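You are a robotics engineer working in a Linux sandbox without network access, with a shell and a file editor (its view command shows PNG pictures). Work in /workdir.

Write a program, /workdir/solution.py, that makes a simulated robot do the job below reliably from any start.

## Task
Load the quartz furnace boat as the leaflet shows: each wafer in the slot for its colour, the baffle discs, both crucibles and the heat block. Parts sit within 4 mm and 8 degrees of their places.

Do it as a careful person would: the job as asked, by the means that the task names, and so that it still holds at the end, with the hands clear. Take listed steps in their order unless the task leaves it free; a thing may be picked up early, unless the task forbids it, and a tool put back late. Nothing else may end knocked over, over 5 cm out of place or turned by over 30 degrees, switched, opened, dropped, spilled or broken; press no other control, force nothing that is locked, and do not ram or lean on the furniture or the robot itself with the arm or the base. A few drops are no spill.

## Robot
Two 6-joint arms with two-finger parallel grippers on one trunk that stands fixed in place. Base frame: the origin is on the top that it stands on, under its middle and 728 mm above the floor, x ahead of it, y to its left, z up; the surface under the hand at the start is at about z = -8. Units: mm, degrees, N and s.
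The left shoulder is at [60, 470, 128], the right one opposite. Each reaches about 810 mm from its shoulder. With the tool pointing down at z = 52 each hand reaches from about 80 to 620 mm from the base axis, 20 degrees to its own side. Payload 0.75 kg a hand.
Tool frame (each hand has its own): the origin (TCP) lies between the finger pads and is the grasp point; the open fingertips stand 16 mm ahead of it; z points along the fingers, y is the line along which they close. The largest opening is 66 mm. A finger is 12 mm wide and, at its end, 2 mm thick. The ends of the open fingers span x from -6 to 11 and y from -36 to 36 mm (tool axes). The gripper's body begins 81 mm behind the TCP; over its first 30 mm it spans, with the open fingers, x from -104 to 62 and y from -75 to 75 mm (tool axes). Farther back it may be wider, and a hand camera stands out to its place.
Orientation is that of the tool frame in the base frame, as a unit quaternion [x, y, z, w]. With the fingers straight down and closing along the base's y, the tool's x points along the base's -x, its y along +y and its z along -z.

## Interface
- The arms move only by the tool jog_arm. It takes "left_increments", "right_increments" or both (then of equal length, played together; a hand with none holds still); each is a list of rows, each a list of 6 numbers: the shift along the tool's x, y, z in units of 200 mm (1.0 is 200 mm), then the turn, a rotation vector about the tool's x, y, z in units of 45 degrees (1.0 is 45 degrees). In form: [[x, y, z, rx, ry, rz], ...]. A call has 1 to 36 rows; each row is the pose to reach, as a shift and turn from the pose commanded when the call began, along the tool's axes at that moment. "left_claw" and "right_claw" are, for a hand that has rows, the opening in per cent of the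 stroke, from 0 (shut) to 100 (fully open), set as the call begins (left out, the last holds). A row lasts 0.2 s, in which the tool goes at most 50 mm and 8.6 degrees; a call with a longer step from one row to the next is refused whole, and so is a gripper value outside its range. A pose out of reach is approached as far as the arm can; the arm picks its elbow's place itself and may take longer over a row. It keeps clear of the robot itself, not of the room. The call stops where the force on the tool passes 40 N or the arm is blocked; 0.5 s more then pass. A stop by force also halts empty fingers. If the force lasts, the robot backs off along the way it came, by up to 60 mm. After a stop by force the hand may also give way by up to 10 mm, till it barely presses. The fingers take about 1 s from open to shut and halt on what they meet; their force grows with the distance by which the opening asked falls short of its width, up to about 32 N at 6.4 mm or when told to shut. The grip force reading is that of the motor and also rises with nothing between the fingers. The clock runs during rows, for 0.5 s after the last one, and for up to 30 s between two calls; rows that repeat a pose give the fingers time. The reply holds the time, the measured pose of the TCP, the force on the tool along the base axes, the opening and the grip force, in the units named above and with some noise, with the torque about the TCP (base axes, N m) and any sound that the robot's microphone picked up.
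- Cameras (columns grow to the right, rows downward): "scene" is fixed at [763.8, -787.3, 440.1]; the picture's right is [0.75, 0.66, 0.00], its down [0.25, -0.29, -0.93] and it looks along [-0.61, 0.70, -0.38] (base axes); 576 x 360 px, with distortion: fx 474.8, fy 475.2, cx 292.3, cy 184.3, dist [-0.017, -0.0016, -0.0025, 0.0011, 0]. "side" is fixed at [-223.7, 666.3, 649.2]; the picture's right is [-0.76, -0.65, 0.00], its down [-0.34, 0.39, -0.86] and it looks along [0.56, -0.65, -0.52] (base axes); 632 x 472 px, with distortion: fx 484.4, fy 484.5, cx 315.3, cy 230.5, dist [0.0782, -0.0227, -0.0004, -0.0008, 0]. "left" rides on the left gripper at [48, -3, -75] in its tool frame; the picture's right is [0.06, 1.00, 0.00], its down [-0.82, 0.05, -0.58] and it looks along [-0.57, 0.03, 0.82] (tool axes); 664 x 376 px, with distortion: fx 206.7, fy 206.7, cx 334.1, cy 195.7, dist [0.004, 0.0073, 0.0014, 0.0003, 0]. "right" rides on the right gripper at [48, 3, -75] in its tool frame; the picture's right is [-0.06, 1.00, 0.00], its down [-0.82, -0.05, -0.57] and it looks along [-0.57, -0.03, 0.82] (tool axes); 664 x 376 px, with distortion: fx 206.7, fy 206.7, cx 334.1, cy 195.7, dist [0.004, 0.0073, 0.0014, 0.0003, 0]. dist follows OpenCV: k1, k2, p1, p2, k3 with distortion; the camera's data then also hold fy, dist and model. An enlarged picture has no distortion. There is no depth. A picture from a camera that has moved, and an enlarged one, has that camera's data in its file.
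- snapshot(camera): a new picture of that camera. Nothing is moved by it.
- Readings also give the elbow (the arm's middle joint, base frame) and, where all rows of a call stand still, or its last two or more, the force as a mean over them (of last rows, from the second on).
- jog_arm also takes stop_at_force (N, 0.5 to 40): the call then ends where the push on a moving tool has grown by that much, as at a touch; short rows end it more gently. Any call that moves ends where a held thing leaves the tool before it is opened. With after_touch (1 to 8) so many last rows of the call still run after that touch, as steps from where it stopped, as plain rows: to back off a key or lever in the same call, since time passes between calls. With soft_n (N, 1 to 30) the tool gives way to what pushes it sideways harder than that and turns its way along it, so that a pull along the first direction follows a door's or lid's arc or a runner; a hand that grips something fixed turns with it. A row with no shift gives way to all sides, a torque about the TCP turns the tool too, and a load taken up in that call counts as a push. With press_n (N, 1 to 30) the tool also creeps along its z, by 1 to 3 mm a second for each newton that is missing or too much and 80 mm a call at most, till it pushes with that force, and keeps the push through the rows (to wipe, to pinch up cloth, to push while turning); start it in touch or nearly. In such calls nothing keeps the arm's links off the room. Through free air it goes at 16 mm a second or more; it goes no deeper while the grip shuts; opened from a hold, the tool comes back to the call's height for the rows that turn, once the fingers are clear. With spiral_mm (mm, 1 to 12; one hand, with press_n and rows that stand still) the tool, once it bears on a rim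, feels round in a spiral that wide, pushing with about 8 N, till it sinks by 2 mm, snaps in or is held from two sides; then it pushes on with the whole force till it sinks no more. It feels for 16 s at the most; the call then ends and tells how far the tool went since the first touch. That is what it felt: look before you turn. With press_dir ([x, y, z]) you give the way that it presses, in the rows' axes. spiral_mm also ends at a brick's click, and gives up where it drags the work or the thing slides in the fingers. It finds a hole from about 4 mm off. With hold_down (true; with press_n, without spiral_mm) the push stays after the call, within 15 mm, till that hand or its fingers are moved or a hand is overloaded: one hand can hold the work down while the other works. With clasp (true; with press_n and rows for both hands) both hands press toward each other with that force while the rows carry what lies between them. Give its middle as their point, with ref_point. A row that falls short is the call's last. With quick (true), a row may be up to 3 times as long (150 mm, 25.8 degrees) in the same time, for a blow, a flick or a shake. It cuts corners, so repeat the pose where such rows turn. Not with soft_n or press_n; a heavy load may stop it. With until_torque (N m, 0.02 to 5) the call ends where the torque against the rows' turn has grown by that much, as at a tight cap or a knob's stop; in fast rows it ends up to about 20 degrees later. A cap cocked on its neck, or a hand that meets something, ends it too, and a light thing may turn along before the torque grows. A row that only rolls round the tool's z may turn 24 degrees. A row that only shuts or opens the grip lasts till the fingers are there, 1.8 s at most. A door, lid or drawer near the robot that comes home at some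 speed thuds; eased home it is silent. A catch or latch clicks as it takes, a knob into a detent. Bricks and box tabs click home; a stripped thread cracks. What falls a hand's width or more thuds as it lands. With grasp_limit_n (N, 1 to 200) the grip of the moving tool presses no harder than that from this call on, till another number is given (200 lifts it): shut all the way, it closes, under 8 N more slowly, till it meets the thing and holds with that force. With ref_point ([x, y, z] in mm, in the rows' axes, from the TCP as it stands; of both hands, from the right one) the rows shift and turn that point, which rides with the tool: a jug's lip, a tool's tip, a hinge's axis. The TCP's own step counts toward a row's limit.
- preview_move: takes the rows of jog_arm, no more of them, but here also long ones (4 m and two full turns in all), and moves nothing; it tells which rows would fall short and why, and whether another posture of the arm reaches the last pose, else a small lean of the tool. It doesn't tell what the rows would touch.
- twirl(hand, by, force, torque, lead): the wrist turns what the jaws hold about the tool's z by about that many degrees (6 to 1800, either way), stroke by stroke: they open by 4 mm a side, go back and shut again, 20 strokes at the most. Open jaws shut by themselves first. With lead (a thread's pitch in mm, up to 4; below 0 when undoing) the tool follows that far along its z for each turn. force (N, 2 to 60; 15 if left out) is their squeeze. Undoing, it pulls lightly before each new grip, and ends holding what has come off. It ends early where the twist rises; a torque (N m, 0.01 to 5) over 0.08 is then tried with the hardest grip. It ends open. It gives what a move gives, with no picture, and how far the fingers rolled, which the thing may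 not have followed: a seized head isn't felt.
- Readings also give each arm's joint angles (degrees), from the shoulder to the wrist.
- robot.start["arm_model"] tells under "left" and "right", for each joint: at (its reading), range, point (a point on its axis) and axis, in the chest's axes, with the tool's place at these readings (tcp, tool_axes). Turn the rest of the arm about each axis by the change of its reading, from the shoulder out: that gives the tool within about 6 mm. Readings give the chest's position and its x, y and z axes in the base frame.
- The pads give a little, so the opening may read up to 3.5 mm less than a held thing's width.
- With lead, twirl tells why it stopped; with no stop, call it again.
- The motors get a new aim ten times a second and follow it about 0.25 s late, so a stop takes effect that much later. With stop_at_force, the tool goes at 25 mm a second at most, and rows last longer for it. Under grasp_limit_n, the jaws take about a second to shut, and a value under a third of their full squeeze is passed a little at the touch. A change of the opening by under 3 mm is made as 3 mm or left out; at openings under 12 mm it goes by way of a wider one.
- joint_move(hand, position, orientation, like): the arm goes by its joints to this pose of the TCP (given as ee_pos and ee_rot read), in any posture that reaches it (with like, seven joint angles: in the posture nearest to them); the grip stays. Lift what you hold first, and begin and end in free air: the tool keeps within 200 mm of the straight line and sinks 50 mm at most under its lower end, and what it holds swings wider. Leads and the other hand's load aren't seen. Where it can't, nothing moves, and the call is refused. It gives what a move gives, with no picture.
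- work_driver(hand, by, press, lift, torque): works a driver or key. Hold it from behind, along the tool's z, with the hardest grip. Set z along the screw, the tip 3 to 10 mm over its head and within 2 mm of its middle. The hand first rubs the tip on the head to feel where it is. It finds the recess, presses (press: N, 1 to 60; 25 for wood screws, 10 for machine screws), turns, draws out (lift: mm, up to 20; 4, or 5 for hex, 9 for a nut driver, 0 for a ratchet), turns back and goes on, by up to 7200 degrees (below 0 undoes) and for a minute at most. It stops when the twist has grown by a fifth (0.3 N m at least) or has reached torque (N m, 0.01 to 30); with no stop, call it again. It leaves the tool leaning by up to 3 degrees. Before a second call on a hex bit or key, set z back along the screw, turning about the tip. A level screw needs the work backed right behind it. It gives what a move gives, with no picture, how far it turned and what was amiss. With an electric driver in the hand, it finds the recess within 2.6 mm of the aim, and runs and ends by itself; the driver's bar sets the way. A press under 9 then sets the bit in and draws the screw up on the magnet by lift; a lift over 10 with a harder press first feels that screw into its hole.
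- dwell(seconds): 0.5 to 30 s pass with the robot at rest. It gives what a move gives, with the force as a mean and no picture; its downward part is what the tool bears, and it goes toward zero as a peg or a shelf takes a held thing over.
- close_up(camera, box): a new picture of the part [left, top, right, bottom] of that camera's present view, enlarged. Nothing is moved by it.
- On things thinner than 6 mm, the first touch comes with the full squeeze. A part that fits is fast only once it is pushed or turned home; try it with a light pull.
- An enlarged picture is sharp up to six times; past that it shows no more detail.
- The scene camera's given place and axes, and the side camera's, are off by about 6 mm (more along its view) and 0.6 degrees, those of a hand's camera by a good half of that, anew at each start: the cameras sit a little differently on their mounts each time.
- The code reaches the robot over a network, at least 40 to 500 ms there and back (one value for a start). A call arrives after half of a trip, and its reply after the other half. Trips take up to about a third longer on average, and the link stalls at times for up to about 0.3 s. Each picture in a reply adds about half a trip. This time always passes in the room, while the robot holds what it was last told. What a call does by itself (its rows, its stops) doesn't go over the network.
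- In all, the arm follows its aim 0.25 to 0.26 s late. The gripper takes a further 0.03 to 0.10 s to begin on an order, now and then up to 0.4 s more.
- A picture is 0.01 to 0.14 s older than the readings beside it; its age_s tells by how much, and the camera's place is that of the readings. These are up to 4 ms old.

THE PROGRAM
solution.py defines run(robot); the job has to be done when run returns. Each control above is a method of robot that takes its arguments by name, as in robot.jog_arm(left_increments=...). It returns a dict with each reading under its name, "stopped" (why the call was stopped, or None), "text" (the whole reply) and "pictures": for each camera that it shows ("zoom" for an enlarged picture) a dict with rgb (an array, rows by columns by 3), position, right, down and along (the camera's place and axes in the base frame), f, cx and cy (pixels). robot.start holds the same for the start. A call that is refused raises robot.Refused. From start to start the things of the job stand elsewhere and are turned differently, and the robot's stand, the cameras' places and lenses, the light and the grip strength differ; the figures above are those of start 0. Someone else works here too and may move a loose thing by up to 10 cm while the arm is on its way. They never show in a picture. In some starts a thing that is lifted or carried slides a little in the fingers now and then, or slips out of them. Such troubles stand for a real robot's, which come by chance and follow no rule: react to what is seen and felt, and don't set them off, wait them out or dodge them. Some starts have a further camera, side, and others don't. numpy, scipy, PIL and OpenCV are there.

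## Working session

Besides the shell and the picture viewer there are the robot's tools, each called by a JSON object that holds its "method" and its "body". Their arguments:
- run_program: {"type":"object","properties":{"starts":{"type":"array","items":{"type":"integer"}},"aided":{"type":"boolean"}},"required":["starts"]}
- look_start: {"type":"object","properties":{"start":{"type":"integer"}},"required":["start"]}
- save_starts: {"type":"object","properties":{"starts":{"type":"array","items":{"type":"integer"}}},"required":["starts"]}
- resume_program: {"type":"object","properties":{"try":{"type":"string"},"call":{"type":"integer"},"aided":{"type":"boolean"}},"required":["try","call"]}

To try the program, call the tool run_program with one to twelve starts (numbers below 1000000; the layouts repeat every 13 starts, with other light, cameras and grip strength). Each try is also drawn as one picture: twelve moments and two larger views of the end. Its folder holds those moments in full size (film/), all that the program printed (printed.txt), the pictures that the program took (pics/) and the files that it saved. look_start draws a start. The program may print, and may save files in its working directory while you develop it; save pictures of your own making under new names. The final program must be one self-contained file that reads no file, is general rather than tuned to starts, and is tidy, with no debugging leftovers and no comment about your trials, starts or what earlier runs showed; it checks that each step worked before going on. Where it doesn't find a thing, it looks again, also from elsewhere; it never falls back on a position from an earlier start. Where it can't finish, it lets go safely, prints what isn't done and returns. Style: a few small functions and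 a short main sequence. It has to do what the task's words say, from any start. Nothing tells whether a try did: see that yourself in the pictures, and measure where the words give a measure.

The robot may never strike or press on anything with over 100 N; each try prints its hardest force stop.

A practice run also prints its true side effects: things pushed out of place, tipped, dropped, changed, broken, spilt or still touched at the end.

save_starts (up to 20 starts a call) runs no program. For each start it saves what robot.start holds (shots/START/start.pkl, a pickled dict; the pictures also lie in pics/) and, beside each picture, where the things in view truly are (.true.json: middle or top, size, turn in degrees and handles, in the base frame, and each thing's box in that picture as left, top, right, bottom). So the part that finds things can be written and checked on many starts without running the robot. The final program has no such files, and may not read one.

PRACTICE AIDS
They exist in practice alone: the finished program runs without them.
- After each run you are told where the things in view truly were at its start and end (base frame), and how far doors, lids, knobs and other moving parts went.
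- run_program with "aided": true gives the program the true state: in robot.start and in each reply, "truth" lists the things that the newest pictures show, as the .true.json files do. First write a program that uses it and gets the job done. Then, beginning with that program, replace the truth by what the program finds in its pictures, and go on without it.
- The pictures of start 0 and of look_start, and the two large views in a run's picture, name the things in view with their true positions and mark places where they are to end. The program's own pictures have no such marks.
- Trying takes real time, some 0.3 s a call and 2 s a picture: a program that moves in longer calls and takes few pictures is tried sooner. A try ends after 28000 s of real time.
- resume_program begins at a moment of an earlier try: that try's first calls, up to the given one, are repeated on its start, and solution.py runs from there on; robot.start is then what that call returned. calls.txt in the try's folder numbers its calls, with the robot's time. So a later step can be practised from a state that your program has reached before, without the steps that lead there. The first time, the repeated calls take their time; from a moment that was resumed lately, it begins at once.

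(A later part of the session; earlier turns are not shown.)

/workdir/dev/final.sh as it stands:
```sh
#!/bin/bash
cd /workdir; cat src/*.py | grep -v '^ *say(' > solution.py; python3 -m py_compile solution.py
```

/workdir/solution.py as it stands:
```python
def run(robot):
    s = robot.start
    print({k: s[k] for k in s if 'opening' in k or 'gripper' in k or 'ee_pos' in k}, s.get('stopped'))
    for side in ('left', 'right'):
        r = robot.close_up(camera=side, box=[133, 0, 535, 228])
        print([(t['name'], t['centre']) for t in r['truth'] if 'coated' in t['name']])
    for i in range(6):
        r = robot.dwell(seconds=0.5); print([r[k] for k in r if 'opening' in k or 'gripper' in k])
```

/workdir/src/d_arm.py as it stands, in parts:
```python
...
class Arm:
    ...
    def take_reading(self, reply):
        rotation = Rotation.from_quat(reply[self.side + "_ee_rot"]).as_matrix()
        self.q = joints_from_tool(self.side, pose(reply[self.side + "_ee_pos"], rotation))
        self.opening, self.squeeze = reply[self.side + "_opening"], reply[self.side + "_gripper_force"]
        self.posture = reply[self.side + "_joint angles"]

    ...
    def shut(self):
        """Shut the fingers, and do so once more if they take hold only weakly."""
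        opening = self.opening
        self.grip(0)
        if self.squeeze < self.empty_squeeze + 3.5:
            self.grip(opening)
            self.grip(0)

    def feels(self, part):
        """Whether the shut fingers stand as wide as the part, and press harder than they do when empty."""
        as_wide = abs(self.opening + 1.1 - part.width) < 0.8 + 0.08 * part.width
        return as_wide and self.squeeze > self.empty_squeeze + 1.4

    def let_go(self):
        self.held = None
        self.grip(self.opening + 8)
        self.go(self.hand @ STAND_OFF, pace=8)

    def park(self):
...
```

{"method": "resume_program", "body": {"try": "025_start11903", "call": 79, "aided": true}}

```text
start 11903: the program ran to its end; ended at 152 s after 8 calls; force stops 0; side effects: fb disc5 is still touched; picture: runs/026_start11903/film.png
truly, at the start (base frame, mm): coated wafer middle [238.0, 156.0, 29.0], turned -3.0 degrees; dummy wafer middle [268.0, 155.0, 29.0], turned -3.0 degrees; baffle disc middle [298.0, 153.0, 29.0], turned -3.0 degrees; coated wafer middle [328.0, 152.0, 29.0], turned -3.0 degrees; coated wafer middle [358.0, 151.0, 29.0], turned -3.0 degrees; coated wafer middle [210.0, -453.0, 29.0], turned -3.0 degrees; coated wafer middle [240.0, -455.0, 29.0], turned -3.0 degrees; baffle disc middle [270.0, -456.0, 29.0], turned -3.0 degrees; coated wafer middle [300.0, -457.0, 29.0], turned -3.0 degrees; dummy wafer middle [330.0, -459.0, 29.0], turned -3.0 degrees; sulfur crucible middle [373.0, -185.0, 5.0], turned -125.0 degrees; oxide crucible middle [209.0, -239.0, 5.0], turned -93.0 degrees; heat block middle [445.0, -542.0, 18.0], turned -102.0 degrees; gun chimney middle [302.0, 564.0, 89.0], turned -93.0 degrees; ground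 shield middle [302.0, 564.0, 49.0], turned -93.0 degrees; eroded target middle [284.0, 394.0, 22.0], turned -93.0 degrees
truly, at the end (base frame, mm): coated wafer middle [294.0, -244.0, 35.0], turned -93.0 degrees; dummy wafer middle [268.0, 155.0, 29.0], turned -3.0 degrees; baffle disc middle [298.0, 153.0, 29.0], turned -3.0 degrees; coated wafer middle [295.0, -222.0, 35.0], turned -93.0 degrees; coated wafer middle [358.0, 151.0, 29.0], turned -3.0 degrees; coated wafer middle [209.0, -453.0, 59.0], turned -3.0 degrees; coated wafer middle [240.0, -455.0, 29.0], turned -3.0 degrees; baffle disc middle [270.0, -456.0, 29.0], turned -3.0 degrees; coated wafer middle [300.0, -457.0, 29.0], turned -3.0 degrees; dummy wafer middle [330.0, -459.0, 29.0], turned -3.0 degrees; sulfur crucible middle [373.0, -185.0, 5.0], turned -125.0 degrees; oxide crucible middle [209.0, -239.0, 5.0], turned -93.0 degrees; heat block middle [445.0, -542.0, 18.0], turned -102.0 degrees; gun chimney middle [302.0, 564.0, 89.0], turned -93.0 degrees; ground shield middle [302.0, 564.0, 49.0], turned -93.0 degrees; eroded target middle [284.0, 394.0, 22.0], turned -93.0 degrees
{'left_ee_pos': [301.5, 470.7, 235.2], 'left_opening': 66.0, 'left_gripper_force': 0.1, 'right_ee_pos': [217.5, -445.3, 88.0], 'right_opening': 0.3, 'right_gripper_force': 0.2} None
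[('coated wafer', [294.0, -244.0, 35.0]), ('coated wafer', [295.0, -222.0, 35.0]), ('coated wafer', [358.0, 151.0, 29.0]), ('coated wafer', [209.0, -453.0, 59.0]), ('coated wafer', [240.0, -455.0, 29.0]), ('coated wafer', [300.0, -457.0, 29.0])]
[('coated wafer', [294.0, -244.0, 35.0]), ('coated wafer', [295.0, -222.0, 35.0]), ('coated wafer', [358.0, 151.0, 29.0]), ('coated wafer', [209.0, -453.0, 59.0]), ('coated wafer', [240.0, -455.0, 29.0]), ('coated wafer', [300.0, -457.0, 29.0])]
[66.0, 0.1, 0.0, 20.7]
[66.0, 0.1, 0.0, 20.7]
[66.0, 0.1, 0.0, 21.0]
[66.0, 0.0, 0.0, 21.1]
[66.0, 0.0, 0.0, 21.1]
[66.0, 0.0, 0.0, 20.8]
```

```bash
cd /workdir && python3 - <<'E'
p='src/d_arm.py'; s=open(p).read()
old=s[s.index('    def feels'):s.index('    def let_go')]
new='''    def feels(self, part):
        """Whether the shut fingers stand as wide as the part and press harder than when empty; a no is confirmed."""
        for _ in range(5):
            as_wide = abs(self.opening + 1.1 - part.width) < 0.8 + 0.08 * part.width
            if as_wide and self.squeeze > 1.06 * self.empty_squeeze:
                return True
            self.take_reading(self.robot.dwell(seconds=0.5))
        return False

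'''
s=s.replace(old,new).replace("self.squeeze < self.empty_squeeze + 3.5","self.squeeze < 1.15 * self.empty_squeeze"); open(p,'w').write(s)
E
grep -h " opening " runs/0{14,17,21,22,23,24}*/dev.txt | awk '{print $4}' | sort -n | uniq -c | awk '{printf "%s:%s ",$2,$1}'; dev/final.sh; md5sum solution.py
```

```text
0.0:458 1.6:4 1.7:10 1.8:41 1.9:20 2.0:37 2.1:2 24.8:8 24.9:8 25.0:21 25.1:48 25.2:33 25.3:2 28.7:3 28.8:28 28.9:13 29.0:13 29.1:2 30.0:1 08aba3c89709ad16fe4e066641a7dde1  solution.py
```

```bash
cd /workdir && md5sum solution.py && wc -l solution.py && ls dev runs | head -80 && python3 -c "
for s in [20011,21347,22590,23706,24815,25923,27044,28150,29268,30381,31497,32600]: print(s, s%13)"
```

```text
08aba3c89709ad16fe4e066641a7dde1  solution.py
1164 solution.py
dev:
a.png
an2.py
b.png
before_wrap.py
build.sh
cs.pkl
cs2.pkl
cs3.pkl
disc.pkl
exp.py
exp2.py
failonce.py
final.sh
final_025.py
h1.py
h10.py
h2.py
h3.py
h4.py
h5.py
h6.py
h7.py
h8.py
h9.py
hooks.py
j1.py
j2.py
j3.py
j4.py
j5.py
j6.py
j7.py
j8.py
k1.py
k2.py
k3.py
k4.py
k5.py
k6.py
k7.py
k8.py
kin.py
lay.py
layouts.pkl
layouts.py
lib.py
loose.pkl
looseonly.py
ly.py
m1.py
m2.py
m3.py
m4.py
m5.py
m6.py
m7.py
m8.py
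m9.py
m_scene.png
m_side.png
mont.py
off1.py
p1.py
show.py
src_021
src_023
src_024
t1.py
t2.py
t3.py

runs:
002_start1
003_start4
004_start4
006_start0
007_start0
008_start0
008_start11
20011 4
21347 1
22590 9
23706 7
24815 11
25923 1
27044 4
28150 5
29268 5
30381 0
31497 11
32600 9
```

```bash
cd /workdir && sed -n 1,420p solution.py
```

```text
"""Load the quartz furnace boat in the leaflet's order.

All poses are 4 x 4 matrices in mm. Unless said otherwise they are in the boat's frame: the origin on
the bench under the boat's middle, x across the boat away from the robot, y along it to the left, z up.
A hand's pose is that of the point between its fingertips. The arms' readings are only roughly true,
so each hand finds its pose by matching the edges of the boat and racks in its camera's picture.
"""
import itertools
from dataclasses import dataclass, replace

import cv2
import numpy as np
from numpy.linalg import inv, norm
from scipy.optimize import least_squares, linear_sum_assignment
from scipy.spatial.transform import Rotation

# ---------------------------------------------------------------- the work

SLOT_Y = -136.0 + 22.0 * np.arange(10)
POCKET_Y = (110.0, 166.0)
CRADLE_Y = -175.5
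MARKS = np.array([(-42.0, y, 8.2) for y in (*SLOT_Y, *POCKET_Y)])
DUMMY_MARK = np.array([0.84, 0.847, 0.881])
RACKS = ((-14.9, -304.8), (-14.9, 304.8))
RACK_X = (-60.0, -30.0, 0.0, 30.0, 60.0)
DISC_R, RACK_SEAT_Z, BOAT_SEAT_Z = 25.3, 35.1, 40.7
BOAT_TOP, RACK_TOP = 37.8, 31.9
RACK_BASE = (81.8, 30.2, 5.9)

# ---------------------------------------------------------------- the robot

SHOULDER = {"left": np.array([60.0, 470.0, 128.0]), "right": np.array([60.0, -470.0, 128.0])}
ELBOW, FOREARM, WRIST = np.array([59.55, 0.0, 300.0]), 300.0, 199.75
STROKE = 66.0
DOWN = np.diag([-1.0, 1.0, -1.0])


class Trouble(Exception):
    """A step did not work."""


def turn(axes, degrees):
    return Rotation.from_euler(axes, degrees, degrees=True).as_matrix()


def pose(position=(0, 0, 0), rotation=np.eye(3)):
    matrix = np.eye(4)
    matrix[:3, :3], matrix[:3, 3] = rotation, position
    return matrix


def nudge(step):
    """The pose for a shift (mm) and a rotation vector (degrees)."""
    return pose(step[:3], cv2.Rodrigues(np.radians(step[3:]))[0])


def step_between(a, b):
    """The shift and rotation vector that lead from pose a to pose b, along a's axes."""
    change = inv(a) @ b
    return np.r_[change[:3, 3], Rotation.from_matrix(change[:3, :3]).as_rotvec(degrees=True)]


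def moved(matrix, points):
    return np.asarray(points, float) @ matrix[:3, :3].T + matrix[:3, 3]


def raised(matrix, height):
    return pose((0, 0, height)) @ matrix


def turn_between(a, b):
    return norm(step_between(a, b)[3:])


def nearest(poses, other):
    return min(poses, key=lambda matrix: turn_between(matrix, other))


def hand_pose(position, yaw=0.0, tilt=0.0):
    """Fingers down, closing across the heading yaw, and pointing toward it by tilt."""
    return pose(position, turn("ZY", [yaw, -tilt]) @ DOWN)


FINGERTIP = pose((2.0, 0.0, 15.0))


def tool_from_joints(side, q):
    """The TCP's pose in the base frame."""
    upper = turn("ZY", q[:2])
    fore = upper @ turn("y", q[2])
    tool = fore @ turn("ZYZ", q[3:])
    return pose(SHOULDER[side] + upper @ ELBOW + fore[:, 2] * FOREARM + tool[:, 2] * WRIST, tool)


def joints_from_tool(side, tool):
    wrist = tool[:3, 3] - tool[:3, 2] * WRIST - SHOULDER[side]
    upper, crook = norm(ELBOW), np.arctan2(ELBOW[0], ELBOW[2])
    bend = np.arccos(np.clip((wrist @ wrist - upper ** 2 - FOREARM ** 2) / (2 * upper * FOREARM), -1, 0.995))
    lean = np.arctan2(norm(wrist[:2]), wrist[2]) - np.arctan2(FOREARM * np.sin(bend), upper + FOREARM * np.cos(bend))
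    q = np.degrees([np.arctan2(wrist[1], wrist[0]), lean - crook, bend + crook])
    rest = turn("ZY", [q[0], q[1] + q[2]]).T @ tool[:3, :3]
    return np.r_[q, np.degrees([np.arctan2(rest[1, 2], rest[0, 2]), np.arccos(np.clip(rest[2, 2], -1, 1)),
                                np.arctan2(rest[2, 1], -rest[2, 0])])]


def leverage(q):
    """The share of its greatest load that the arm's weight puts on the shoulder and on the elbow."""
    upper, fore = np.sin(np.radians([q[1] + 11, q[1] + q[2]]))
    return np.array([0, (upper + fore) / 2, fore, 0, 0, 0])


# ---------------------------------------------------------------- edges to be seen
# An edge point is a row of: place (3), direction (3), sign (1 where it is brighter on its left as seen
# from above, -1 where darker, 0 if unknown), and a side (3) from which the edge is no outline.

def line_edge(a, b, sign, not_from=(0, 0, 0), spacing=3.5):
    a, b = np.array(a, float), np.array(b, float)
    count = max(2, int(norm(b - a) / spacing))
    places = a + np.outer((np.arange(count) + 0.8) / (count + 0.6), b - a)
    return np.c_[places, np.tile([*(b - a) / norm(b - a), sign, *not_from], (count, 1))]


def face_edges(x0, x1, y0, y1, z, sign, outline=False, spacing=3.5):
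    corners = [(x0, y0, z), (x1, y0, z), (x1, y1, z), (x0, y1, z), (x0, y0, z)]
    outward = np.array([(0, -1, 0), (1, 0, 0), (0, 1, 0), (-1, 0, 0)]) * outline
    return np.vstack([line_edge(a, b, sign, out, spacing) for a, b, out in zip(corners, corners[1:], outward)])


def slab_edges(x0, x1, y0, y1, z0, z1, sign):
    return np.vstack([face_edges(x0, x1, y0, y1, z0, sign, spacing=5),
                      face_edges(x0, x1, y0, y1, z1, sign, outline=True, spacing=5)])


def tooth_edges(slots, wide, top, end):
    """The tops of two rows of teeth along y; the slots numbered in wide are cut for thick discs."""
    gaps = [3.8 if i in wide else 2.5 for i in range(len(slots))]
    starts = [slots[0] - end, *np.add(slots, gaps)]
    ends = [*np.subtract(slots, gaps), slots[-1] + end]
    return np.vstack([face_edges(x, x + 10.1, a, b, top, 1) for a, b in zip(starts, ends) for x in (-23.6, 13.5)])


def moved_edges(matrix, edges):
    rotation = matrix[:3, :3].T
    return np.c_[moved(matrix, edges[:, :3]), edges[:, 3:6] @ rotation, edges[:, 6], edges[:, 7:] @ rotation]


def fixed_edges():
    parts = [face_edges(x - 7.1, x + 7.1, y - 6.65, y + 6.65, z, 1) for x, y, z in MARKS]
    parts += [slab_edges(-52, 39.9, -215, 215, 2, 6.7, -1), slab_edges(-23.9, 23.9, -197.4, 197.4, 8.1, 11.4, 1),
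              tooth_edges(SLOT_Y, (0, 9), BOAT_TOP, 10)]
    length, width, height = RACK_BASE
    for x, y in RACKS:
        parts += [slab_edges(x - length, x + length, y - width, y + width, 1.0, height, 1),
                  moved_edges(pose((x, y, 0), turn("z", 90)), tooth_edges(RACK_X, (2,), RACK_TOP, 7))]
    return np.vstack(parts)


def fixed_boxes():
    """The fixed solids, each as its lowest and highest corner."""
    boxes = [(-52, -215, 0, 39.9, 215, 6.7), (-23.9, -197.4, 8, 23.9, 197.4, 11.4),
             (-23.6, -146, 11, -13.5, 72, BOAT_TOP), (13.5, -146, 11, 23.6, 72, BOAT_TOP),
             (-17, 84, 11, 17, 192, 19), (-25, -197, 11, 25, -155, 27), (96, -212, 0, 156, -172, 20)]
    boxes += [(x, y - 11, 8, x + 6, y + 11, 16) for x in (-30.5, 24.5) for y in (-176, 138)]
    boxes += [(-16, y, 8, 16, y + 7, 16) for y in (-205.5, 198.5)]
    length, width, height = RACK_BASE
    for x, y in RACKS:
        boxes += [(x - length, y - width, 0, x + length, y + width, height)]
        boxes += [(x - 67, y + side, height, x + 67, y + side + 10.1, RACK_TOP) for side in (-23.6, 13.5)]
    return np.array(boxes, float).reshape(-1, 2, 3)


EDGES, BOXES = fixed_edges(), fixed_boxes()


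def fixed_distance(points):
    points = np.asarray(points)[..., None, :]
    return norm(np.maximum(BOXES[:, 0] - points, points - BOXES[:, 1]).clip(0), axis=-1).min(-1)


def on_bench(at):
    return fixed_distance((*at[:2, 3], 0)) > 5


# A shut finger as its hand's camera sees it, in the hand's frame: the outline of its tip, its root and its knuckle.
TIP = [(10.85, 15.05, -30), (5, 1.5, 0), (5, -0.07, 0), (-5, -0.13, 0), (-19.6, 3.98, -40)]
ROOT = [(16.7, 28.6, -60), (-34.2, 8.1, -80)]
KNUCKLE = [(24, 12, -63), (25, 25, -64), (22, 26, -74), (17, 26, -88)]


def on_finger(points, opening, side):
    return np.add(points, (0, opening / 2, 0)) * (1, side, 1)


def finger_edges(opening):
    return np.vstack([line_edge(a, b, -side, spacing=1.0) for side in (-1, 1)
                      for a, b in itertools.pairwise(on_finger(TIP, opening, side))])


def in_sight(points, eye, parts):
    """Which points have no fixed solid and none of the parts between them and the eye."""
    rays = eye - points
    rays = rays / norm(rays, axis=1, keepdims=True) + 1e-9
    spans = (BOXES + [[0.15], [-0.15]] - points[:, None, None]) / rays[:, None, None]
    free = (spans.max(2).min(2) < np.maximum(spans.min(2).max(2), 0)).all(1)
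    for part in parts:
        local, along = moved(inv(part.at), points), rays @ part.at[:3, :3]
        enter, leave = np.sort((np.array([[-0.5], [0.5]]) * part.width - local[:, 1]) / along[:, 1], axis=0)
        local, along = local[:, ::2], along[:, ::2]
        closest = np.clip(-(local * along).sum(1) / (along * along).sum(1), np.maximum(enter, 0), leave)
        free &= (leave < 0.1) | (norm(local + along * closest[:, None], axis=1) > part.radius - 0.05)
    return free


# ---------------------------------------------------------------- matching edges in a picture

@dataclass
class View:
    """An undistorted picture, its lens, its camera's pose, the colour of white in it, and where the fingers are."""
    rgb: np.ndarray
    focal: float
    centre: np.ndarray
    camera: np.ndarray
    white: np.ndarray
    fingers: np.ndarray

    @property
    def eye(self):
        return self.camera[:3, 3]

    def pixels(self, points, camera=None):
        local = moved(inv(self.camera if camera is None else camera), points)
        return local[..., :2] / np.maximum(local[..., 2:], 1.0) * self.focal + self.centre

    def on_level(self, pixels, z):
        """Where the pixels' rays meet the level z."""
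        rays = np.c_[(np.atleast_2d(pixels) - self.centre) / self.focal, np.ones(np.size(pixels) // 2)]
        rays = rays @ self.camera[:3, :3].T
        return self.eye + rays * ((z - self.eye[2]) / np.minimum(rays[:, 2:], -0.05))

    def inside(self, pixels, margin=4):
        return ((pixels >= margin) & (pixels < np.array(self.rgb.shape[1::-1]) - margin - 1)).all(-1)

    def colour(self, points):
        return np.median(sample(self.rgb, self.pixels(points)), 0) / self.white

    def slopes(self, points):
        """How the points' pixels change with a nudge of the camera: points x 2 x 6."""
        return np.stack([(self.pixels(points, self.camera @ nudge(0.01 * step)) - self.pixels(points)) / 0.01
                         for step in np.eye(6)], -1)

    def normals(self, edges):
        along = self.pixels(edges[:, :3] + 0.1 * edges[:, 3:6]) - self.pixels(edges[:, :3])
        return np.c_[along[:, 1], -along[:, 0]] / (norm(along, axis=1, keepdims=True) + 1e-9)


def sample(image, pixels):
    grid = np.float32(pixels).reshape(-1, pixels.shape[-2], 2)
    values = cv2.remap(image, grid, None, cv2.INTER_LINEAR, borderMode=cv2.BORDER_REPLICATE)
    return values.reshape(pixels.shape[:-1] + image.shape[2:])


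def search_camera(view, edges, spread):
    """Move the view's camera to the best of many poses drawn from the covariance spread."""
    edges = edges[::max(1, len(edges) // 250)]
    random = np.random.default_rng(0)
    scale = np.linalg.cholesky(spread)
    normals, slopes = view.normals(edges), view.slopes(edges[:, :3]) @ scale
    doubt = np.sqrt((slopes ** 2).sum((1, 2)).mean())
    widest = 2.5 * view.focal / np.median(norm(edges[:, :3] - view.eye, axis=1))
    best, width = np.zeros((1, 6)), 1.3
    while True:
        blur = np.clip(doubt * width / 3, 1.2, max(widest, 1.2))
        grey = cv2.GaussianBlur(view.rgb.mean(2), (0, 0), blur)
        gradient = np.dstack([cv2.Sobel(grey, -1, 1, 0), cv2.Sobel(grey, -1, 0, 1)]) * np.float32(blur / 100)
        tries = np.vstack([best, best[np.arange(3000) % len(best)] + width * random.normal(size=(3000, 6))])
        pixels = view.pixels(edges[:, :3], view.camera @ nudge(scale @ best[0]))
        pixels = pixels + np.einsum("pij,tj->tpi", slopes, tries - best[0])
        contrast = np.tanh((sample(gradient, pixels) * normals).sum(2))
        score = np.where(edges[:, 6] == 0, abs(contrast), contrast * edges[:, 6]).mean(1) - 0.003 * (tries ** 2).sum(1)
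        best, width = tries[np.argsort(-score)[:40]], width / 2
        if doubt * width < 1.5:
            view.camera = view.camera @ nudge(scale @ best[0])
            return


def edge_offsets(view, edges, reach):
    """For each edge point, the pixels along its normal to the picture's edge; nan where there is none."""
    offsets = np.arange(-reach - 1, reach + 1.1, 0.5)
    grid = view.pixels(edges[:, :3])[:, None] + view.normals(edges)[:, None] * offsets[:, None]
    colours = sample(cv2.GaussianBlur(view.rgb, (0, 0), 0.8), grid)
    change = colours[:, 2:] - colours[:, :-2]
    strength = norm(change, axis=2) * np.where(change.sum(2) * edges[:, 6:7] < 0, -1, 1)
    before, here, after = strength[:, :-2], strength[:, 1:-1], strength[:, 2:]
    peaks = np.where((here >= before) & (here > after) & (here > 5), here, 0) / (1 + (offsets[2:-2] / reach) ** 2)
    at = np.arange(len(edges)), peaks.argmax(1)
    fine = 0.25 * (before[at] - after[at]) / np.minimum(before[at] - 2 * here[at] + after[at], -1e-6)
    return np.where(peaks[at] > 0, offsets[2:-2][at[1]] + fine, np.nan)


def adjust_camera(view, points, targets, normals, guess, spread, tolerance):
    """Move the camera so that the points meet their target pixels along the normals; give its covariance."""
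    for _ in range(4):
        slopes = np.einsum("pi,pij->pj", normals, view.slopes(points))
        misses = ((targets - view.pixels(points)) * normals).sum(1)
        weighted = slopes.T * (0.7 / (1 + (misses / tolerance) ** 2))
        left = inv(weighted @ slopes + inv(spread))
        view.camera = view.camera @ nudge(left @ (weighted @ misses + inv(spread) @ step_between(view.camera, guess)))
    return left


def match_edges(view, edges_in, spread):
    """Correct the view's camera by the edges edges_in(view); give its covariance and the share that fit."""
    guess, left = view.camera, spread
    if len(edges_in(view)) < 40:
        return spread, 0.0
    search_camera(view, edges_in(view), spread)
    for reach in (6, 4, 3, 2):
        edges = edges_in(view)
        offsets = edge_offsets(view, edges, reach) if len(edges) else np.zeros(0)
        found = np.isfinite(offsets)
        if found.sum() < 25:
            return spread, 0.0
        points, normals = edges[found, :3], view.normals(edges[found])
        targets = view.pixels(points) + normals * offsets[found, None]
        left = adjust_camera(view, points, targets, normals, guess, spread, reach / 4)
    return left, np.mean(abs(edge_offsets(view, edges, 3)) < 1.0)


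def level_map(view, z, half=450):
    """The picture laid flat on the level z at 1 px per mm, and the x, y of its first row and column."""
    origin = view.eye[:2] - half
    x, y = np.mgrid[:2 * half, :2 * half]
    pixels = view.pixels(np.dstack([x + origin[0], y + origin[1], np.full(x.shape, z)]))
    return sample(view.rgb, pixels) * view.inside(pixels, 0)[..., None], origin


def find_marks(view):
    """The x, y of the twelve colour marks beside the boat, or None."""
    flat, origin = level_map(view, MARKS[0, 2])
    bright = cv2.GaussianBlur(flat.max(2), (0, 0), 1)
    dark, light = cv2.erode(bright, np.ones((19, 19))), cv2.dilate(bright, np.ones((7, 7)))
    spots = (bright > (dark + light) / 2) & (bright > 1.25 * dark + 8)
    _, _, stats, centres = cv2.connectedComponentsWithStats(np.uint8(spots), connectivity=4)
    square = (stats[:, 2:4].min(1) > 8) & (stats[:, 2:4].max(1) < 23) & (stats[:, 4] > 90)
    centres = centres[square, ::-1] + origin
    length = MARKS[-1, 1] - MARKS[0, 1]
    for first, last in itertools.permutations(centres, 2):
        if abs(norm(last - first) / length - 1) < 0.15:
            expected = first + np.outer((MARKS[:, 1] - MARKS[0, 1]) / length, last - first)
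            misses = norm(expected[:, None] - centres, axis=2)
            pairs = linear_sum_assignment(misses ** 2)
            if misses[pairs].max() < 14:
                return centres[pairs[1]]
    return None


# ---------------------------------------------------------------- the parts

def circle(count):
    angles = np.linspace(0, 2 * np.pi, count, endpoint=False)
    return np.c_[np.cos(angles), 0 * angles, np.sin(angles)]


# How far a part may be from a guess at its pose: mm along and degrees about its x, y and z.
ON_BENCH = np.array([30, 30, 1, 0.5, 0.5, 60])
IN_FINGERS = np.array([10, 1, 10, 1, 15, 2])
IN_SLOT = np.array([0.4, 0.5, 0.5, 1, 0.1, 0.4])
IN_CRADLE = np.array([5, 5, 4, 1.5, 0.1, 6])
IN_POCKET = np.array([5, 5, 4, 8, 8, 8])


@dataclass(eq=False)
class Part:
    """A part, gripped across its width, its y. Where it is in the way it counts as a cylinder round that axis.

    The fingers come with an opening wider than it by spare, and stop above its middle by hold.
    It sinks into its seat by depth, if the hand is aimed to within play (mm and degrees).
    """
    name: str
    seat: np.ndarray = None
    at: np.ndarray = None
    origin: np.ndarray = None
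    in_hand: np.ndarray = None
    hue: tuple = None
    saturation: float = None
    grasps_tried: tuple = ()

    def distance(self, points):
        local = moved(inv(self.at), points)
        outside = np.c_[norm(local[:, ::2], axis=1) - self.radius, abs(local[:, 1]) - self.width / 2]
        return norm(outside.clip(0), axis=1)

    def grasp(self, at, flip, tilt):
        """The hand's pose on the part, if the part has the pose at."""
        yaw = np.degrees(np.arctan2(-at[0, 1], at[1, 1]))
        return raised(hand_pose(at[:3, 3], yaw + flip, tilt), self.hold + 5 * abs(np.sin(np.radians(tilt))))

    def placing(self, place, planned):
        """The hand's pose, near the planned one, that brings the part as it is held to the place."""
        return pose(place[:3, 3] - moved(planned, self.in_hand[:3, 3])) @ planned

    def is_seated(self):
        if self.at is None or self.seat is None:
            return False
        miss = inv(self.seat) @ self.at
        return norm(miss[:3, 3]) < 3.8 and abs(miss[1, 1]) > np.cos(np.radians(7))


class Disc(Part):
    radius, width, hold, spare, depth = DISC_R, 1.0, 7.0, 13.0, 19.0
    in_seat, play = IN_SLOT, np.array([1.5, 0.7, 2.5, 1, 2, 1])

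    def rim(self, eye):
        """The edges of its outline as seen from eye."""
        outward, eye = circle(150), moved(inv(self.at), eye)
        places = outward * self.radius
        places[:, 1] = np.sign(eye[1]) * np.sign(self.radius - outward @ eye) * self.width / 2
        return moved_edges(self.at, np.c_[places, np.cross(outward, (0, 1, 0)), np.zeros((len(places), 4))])
```

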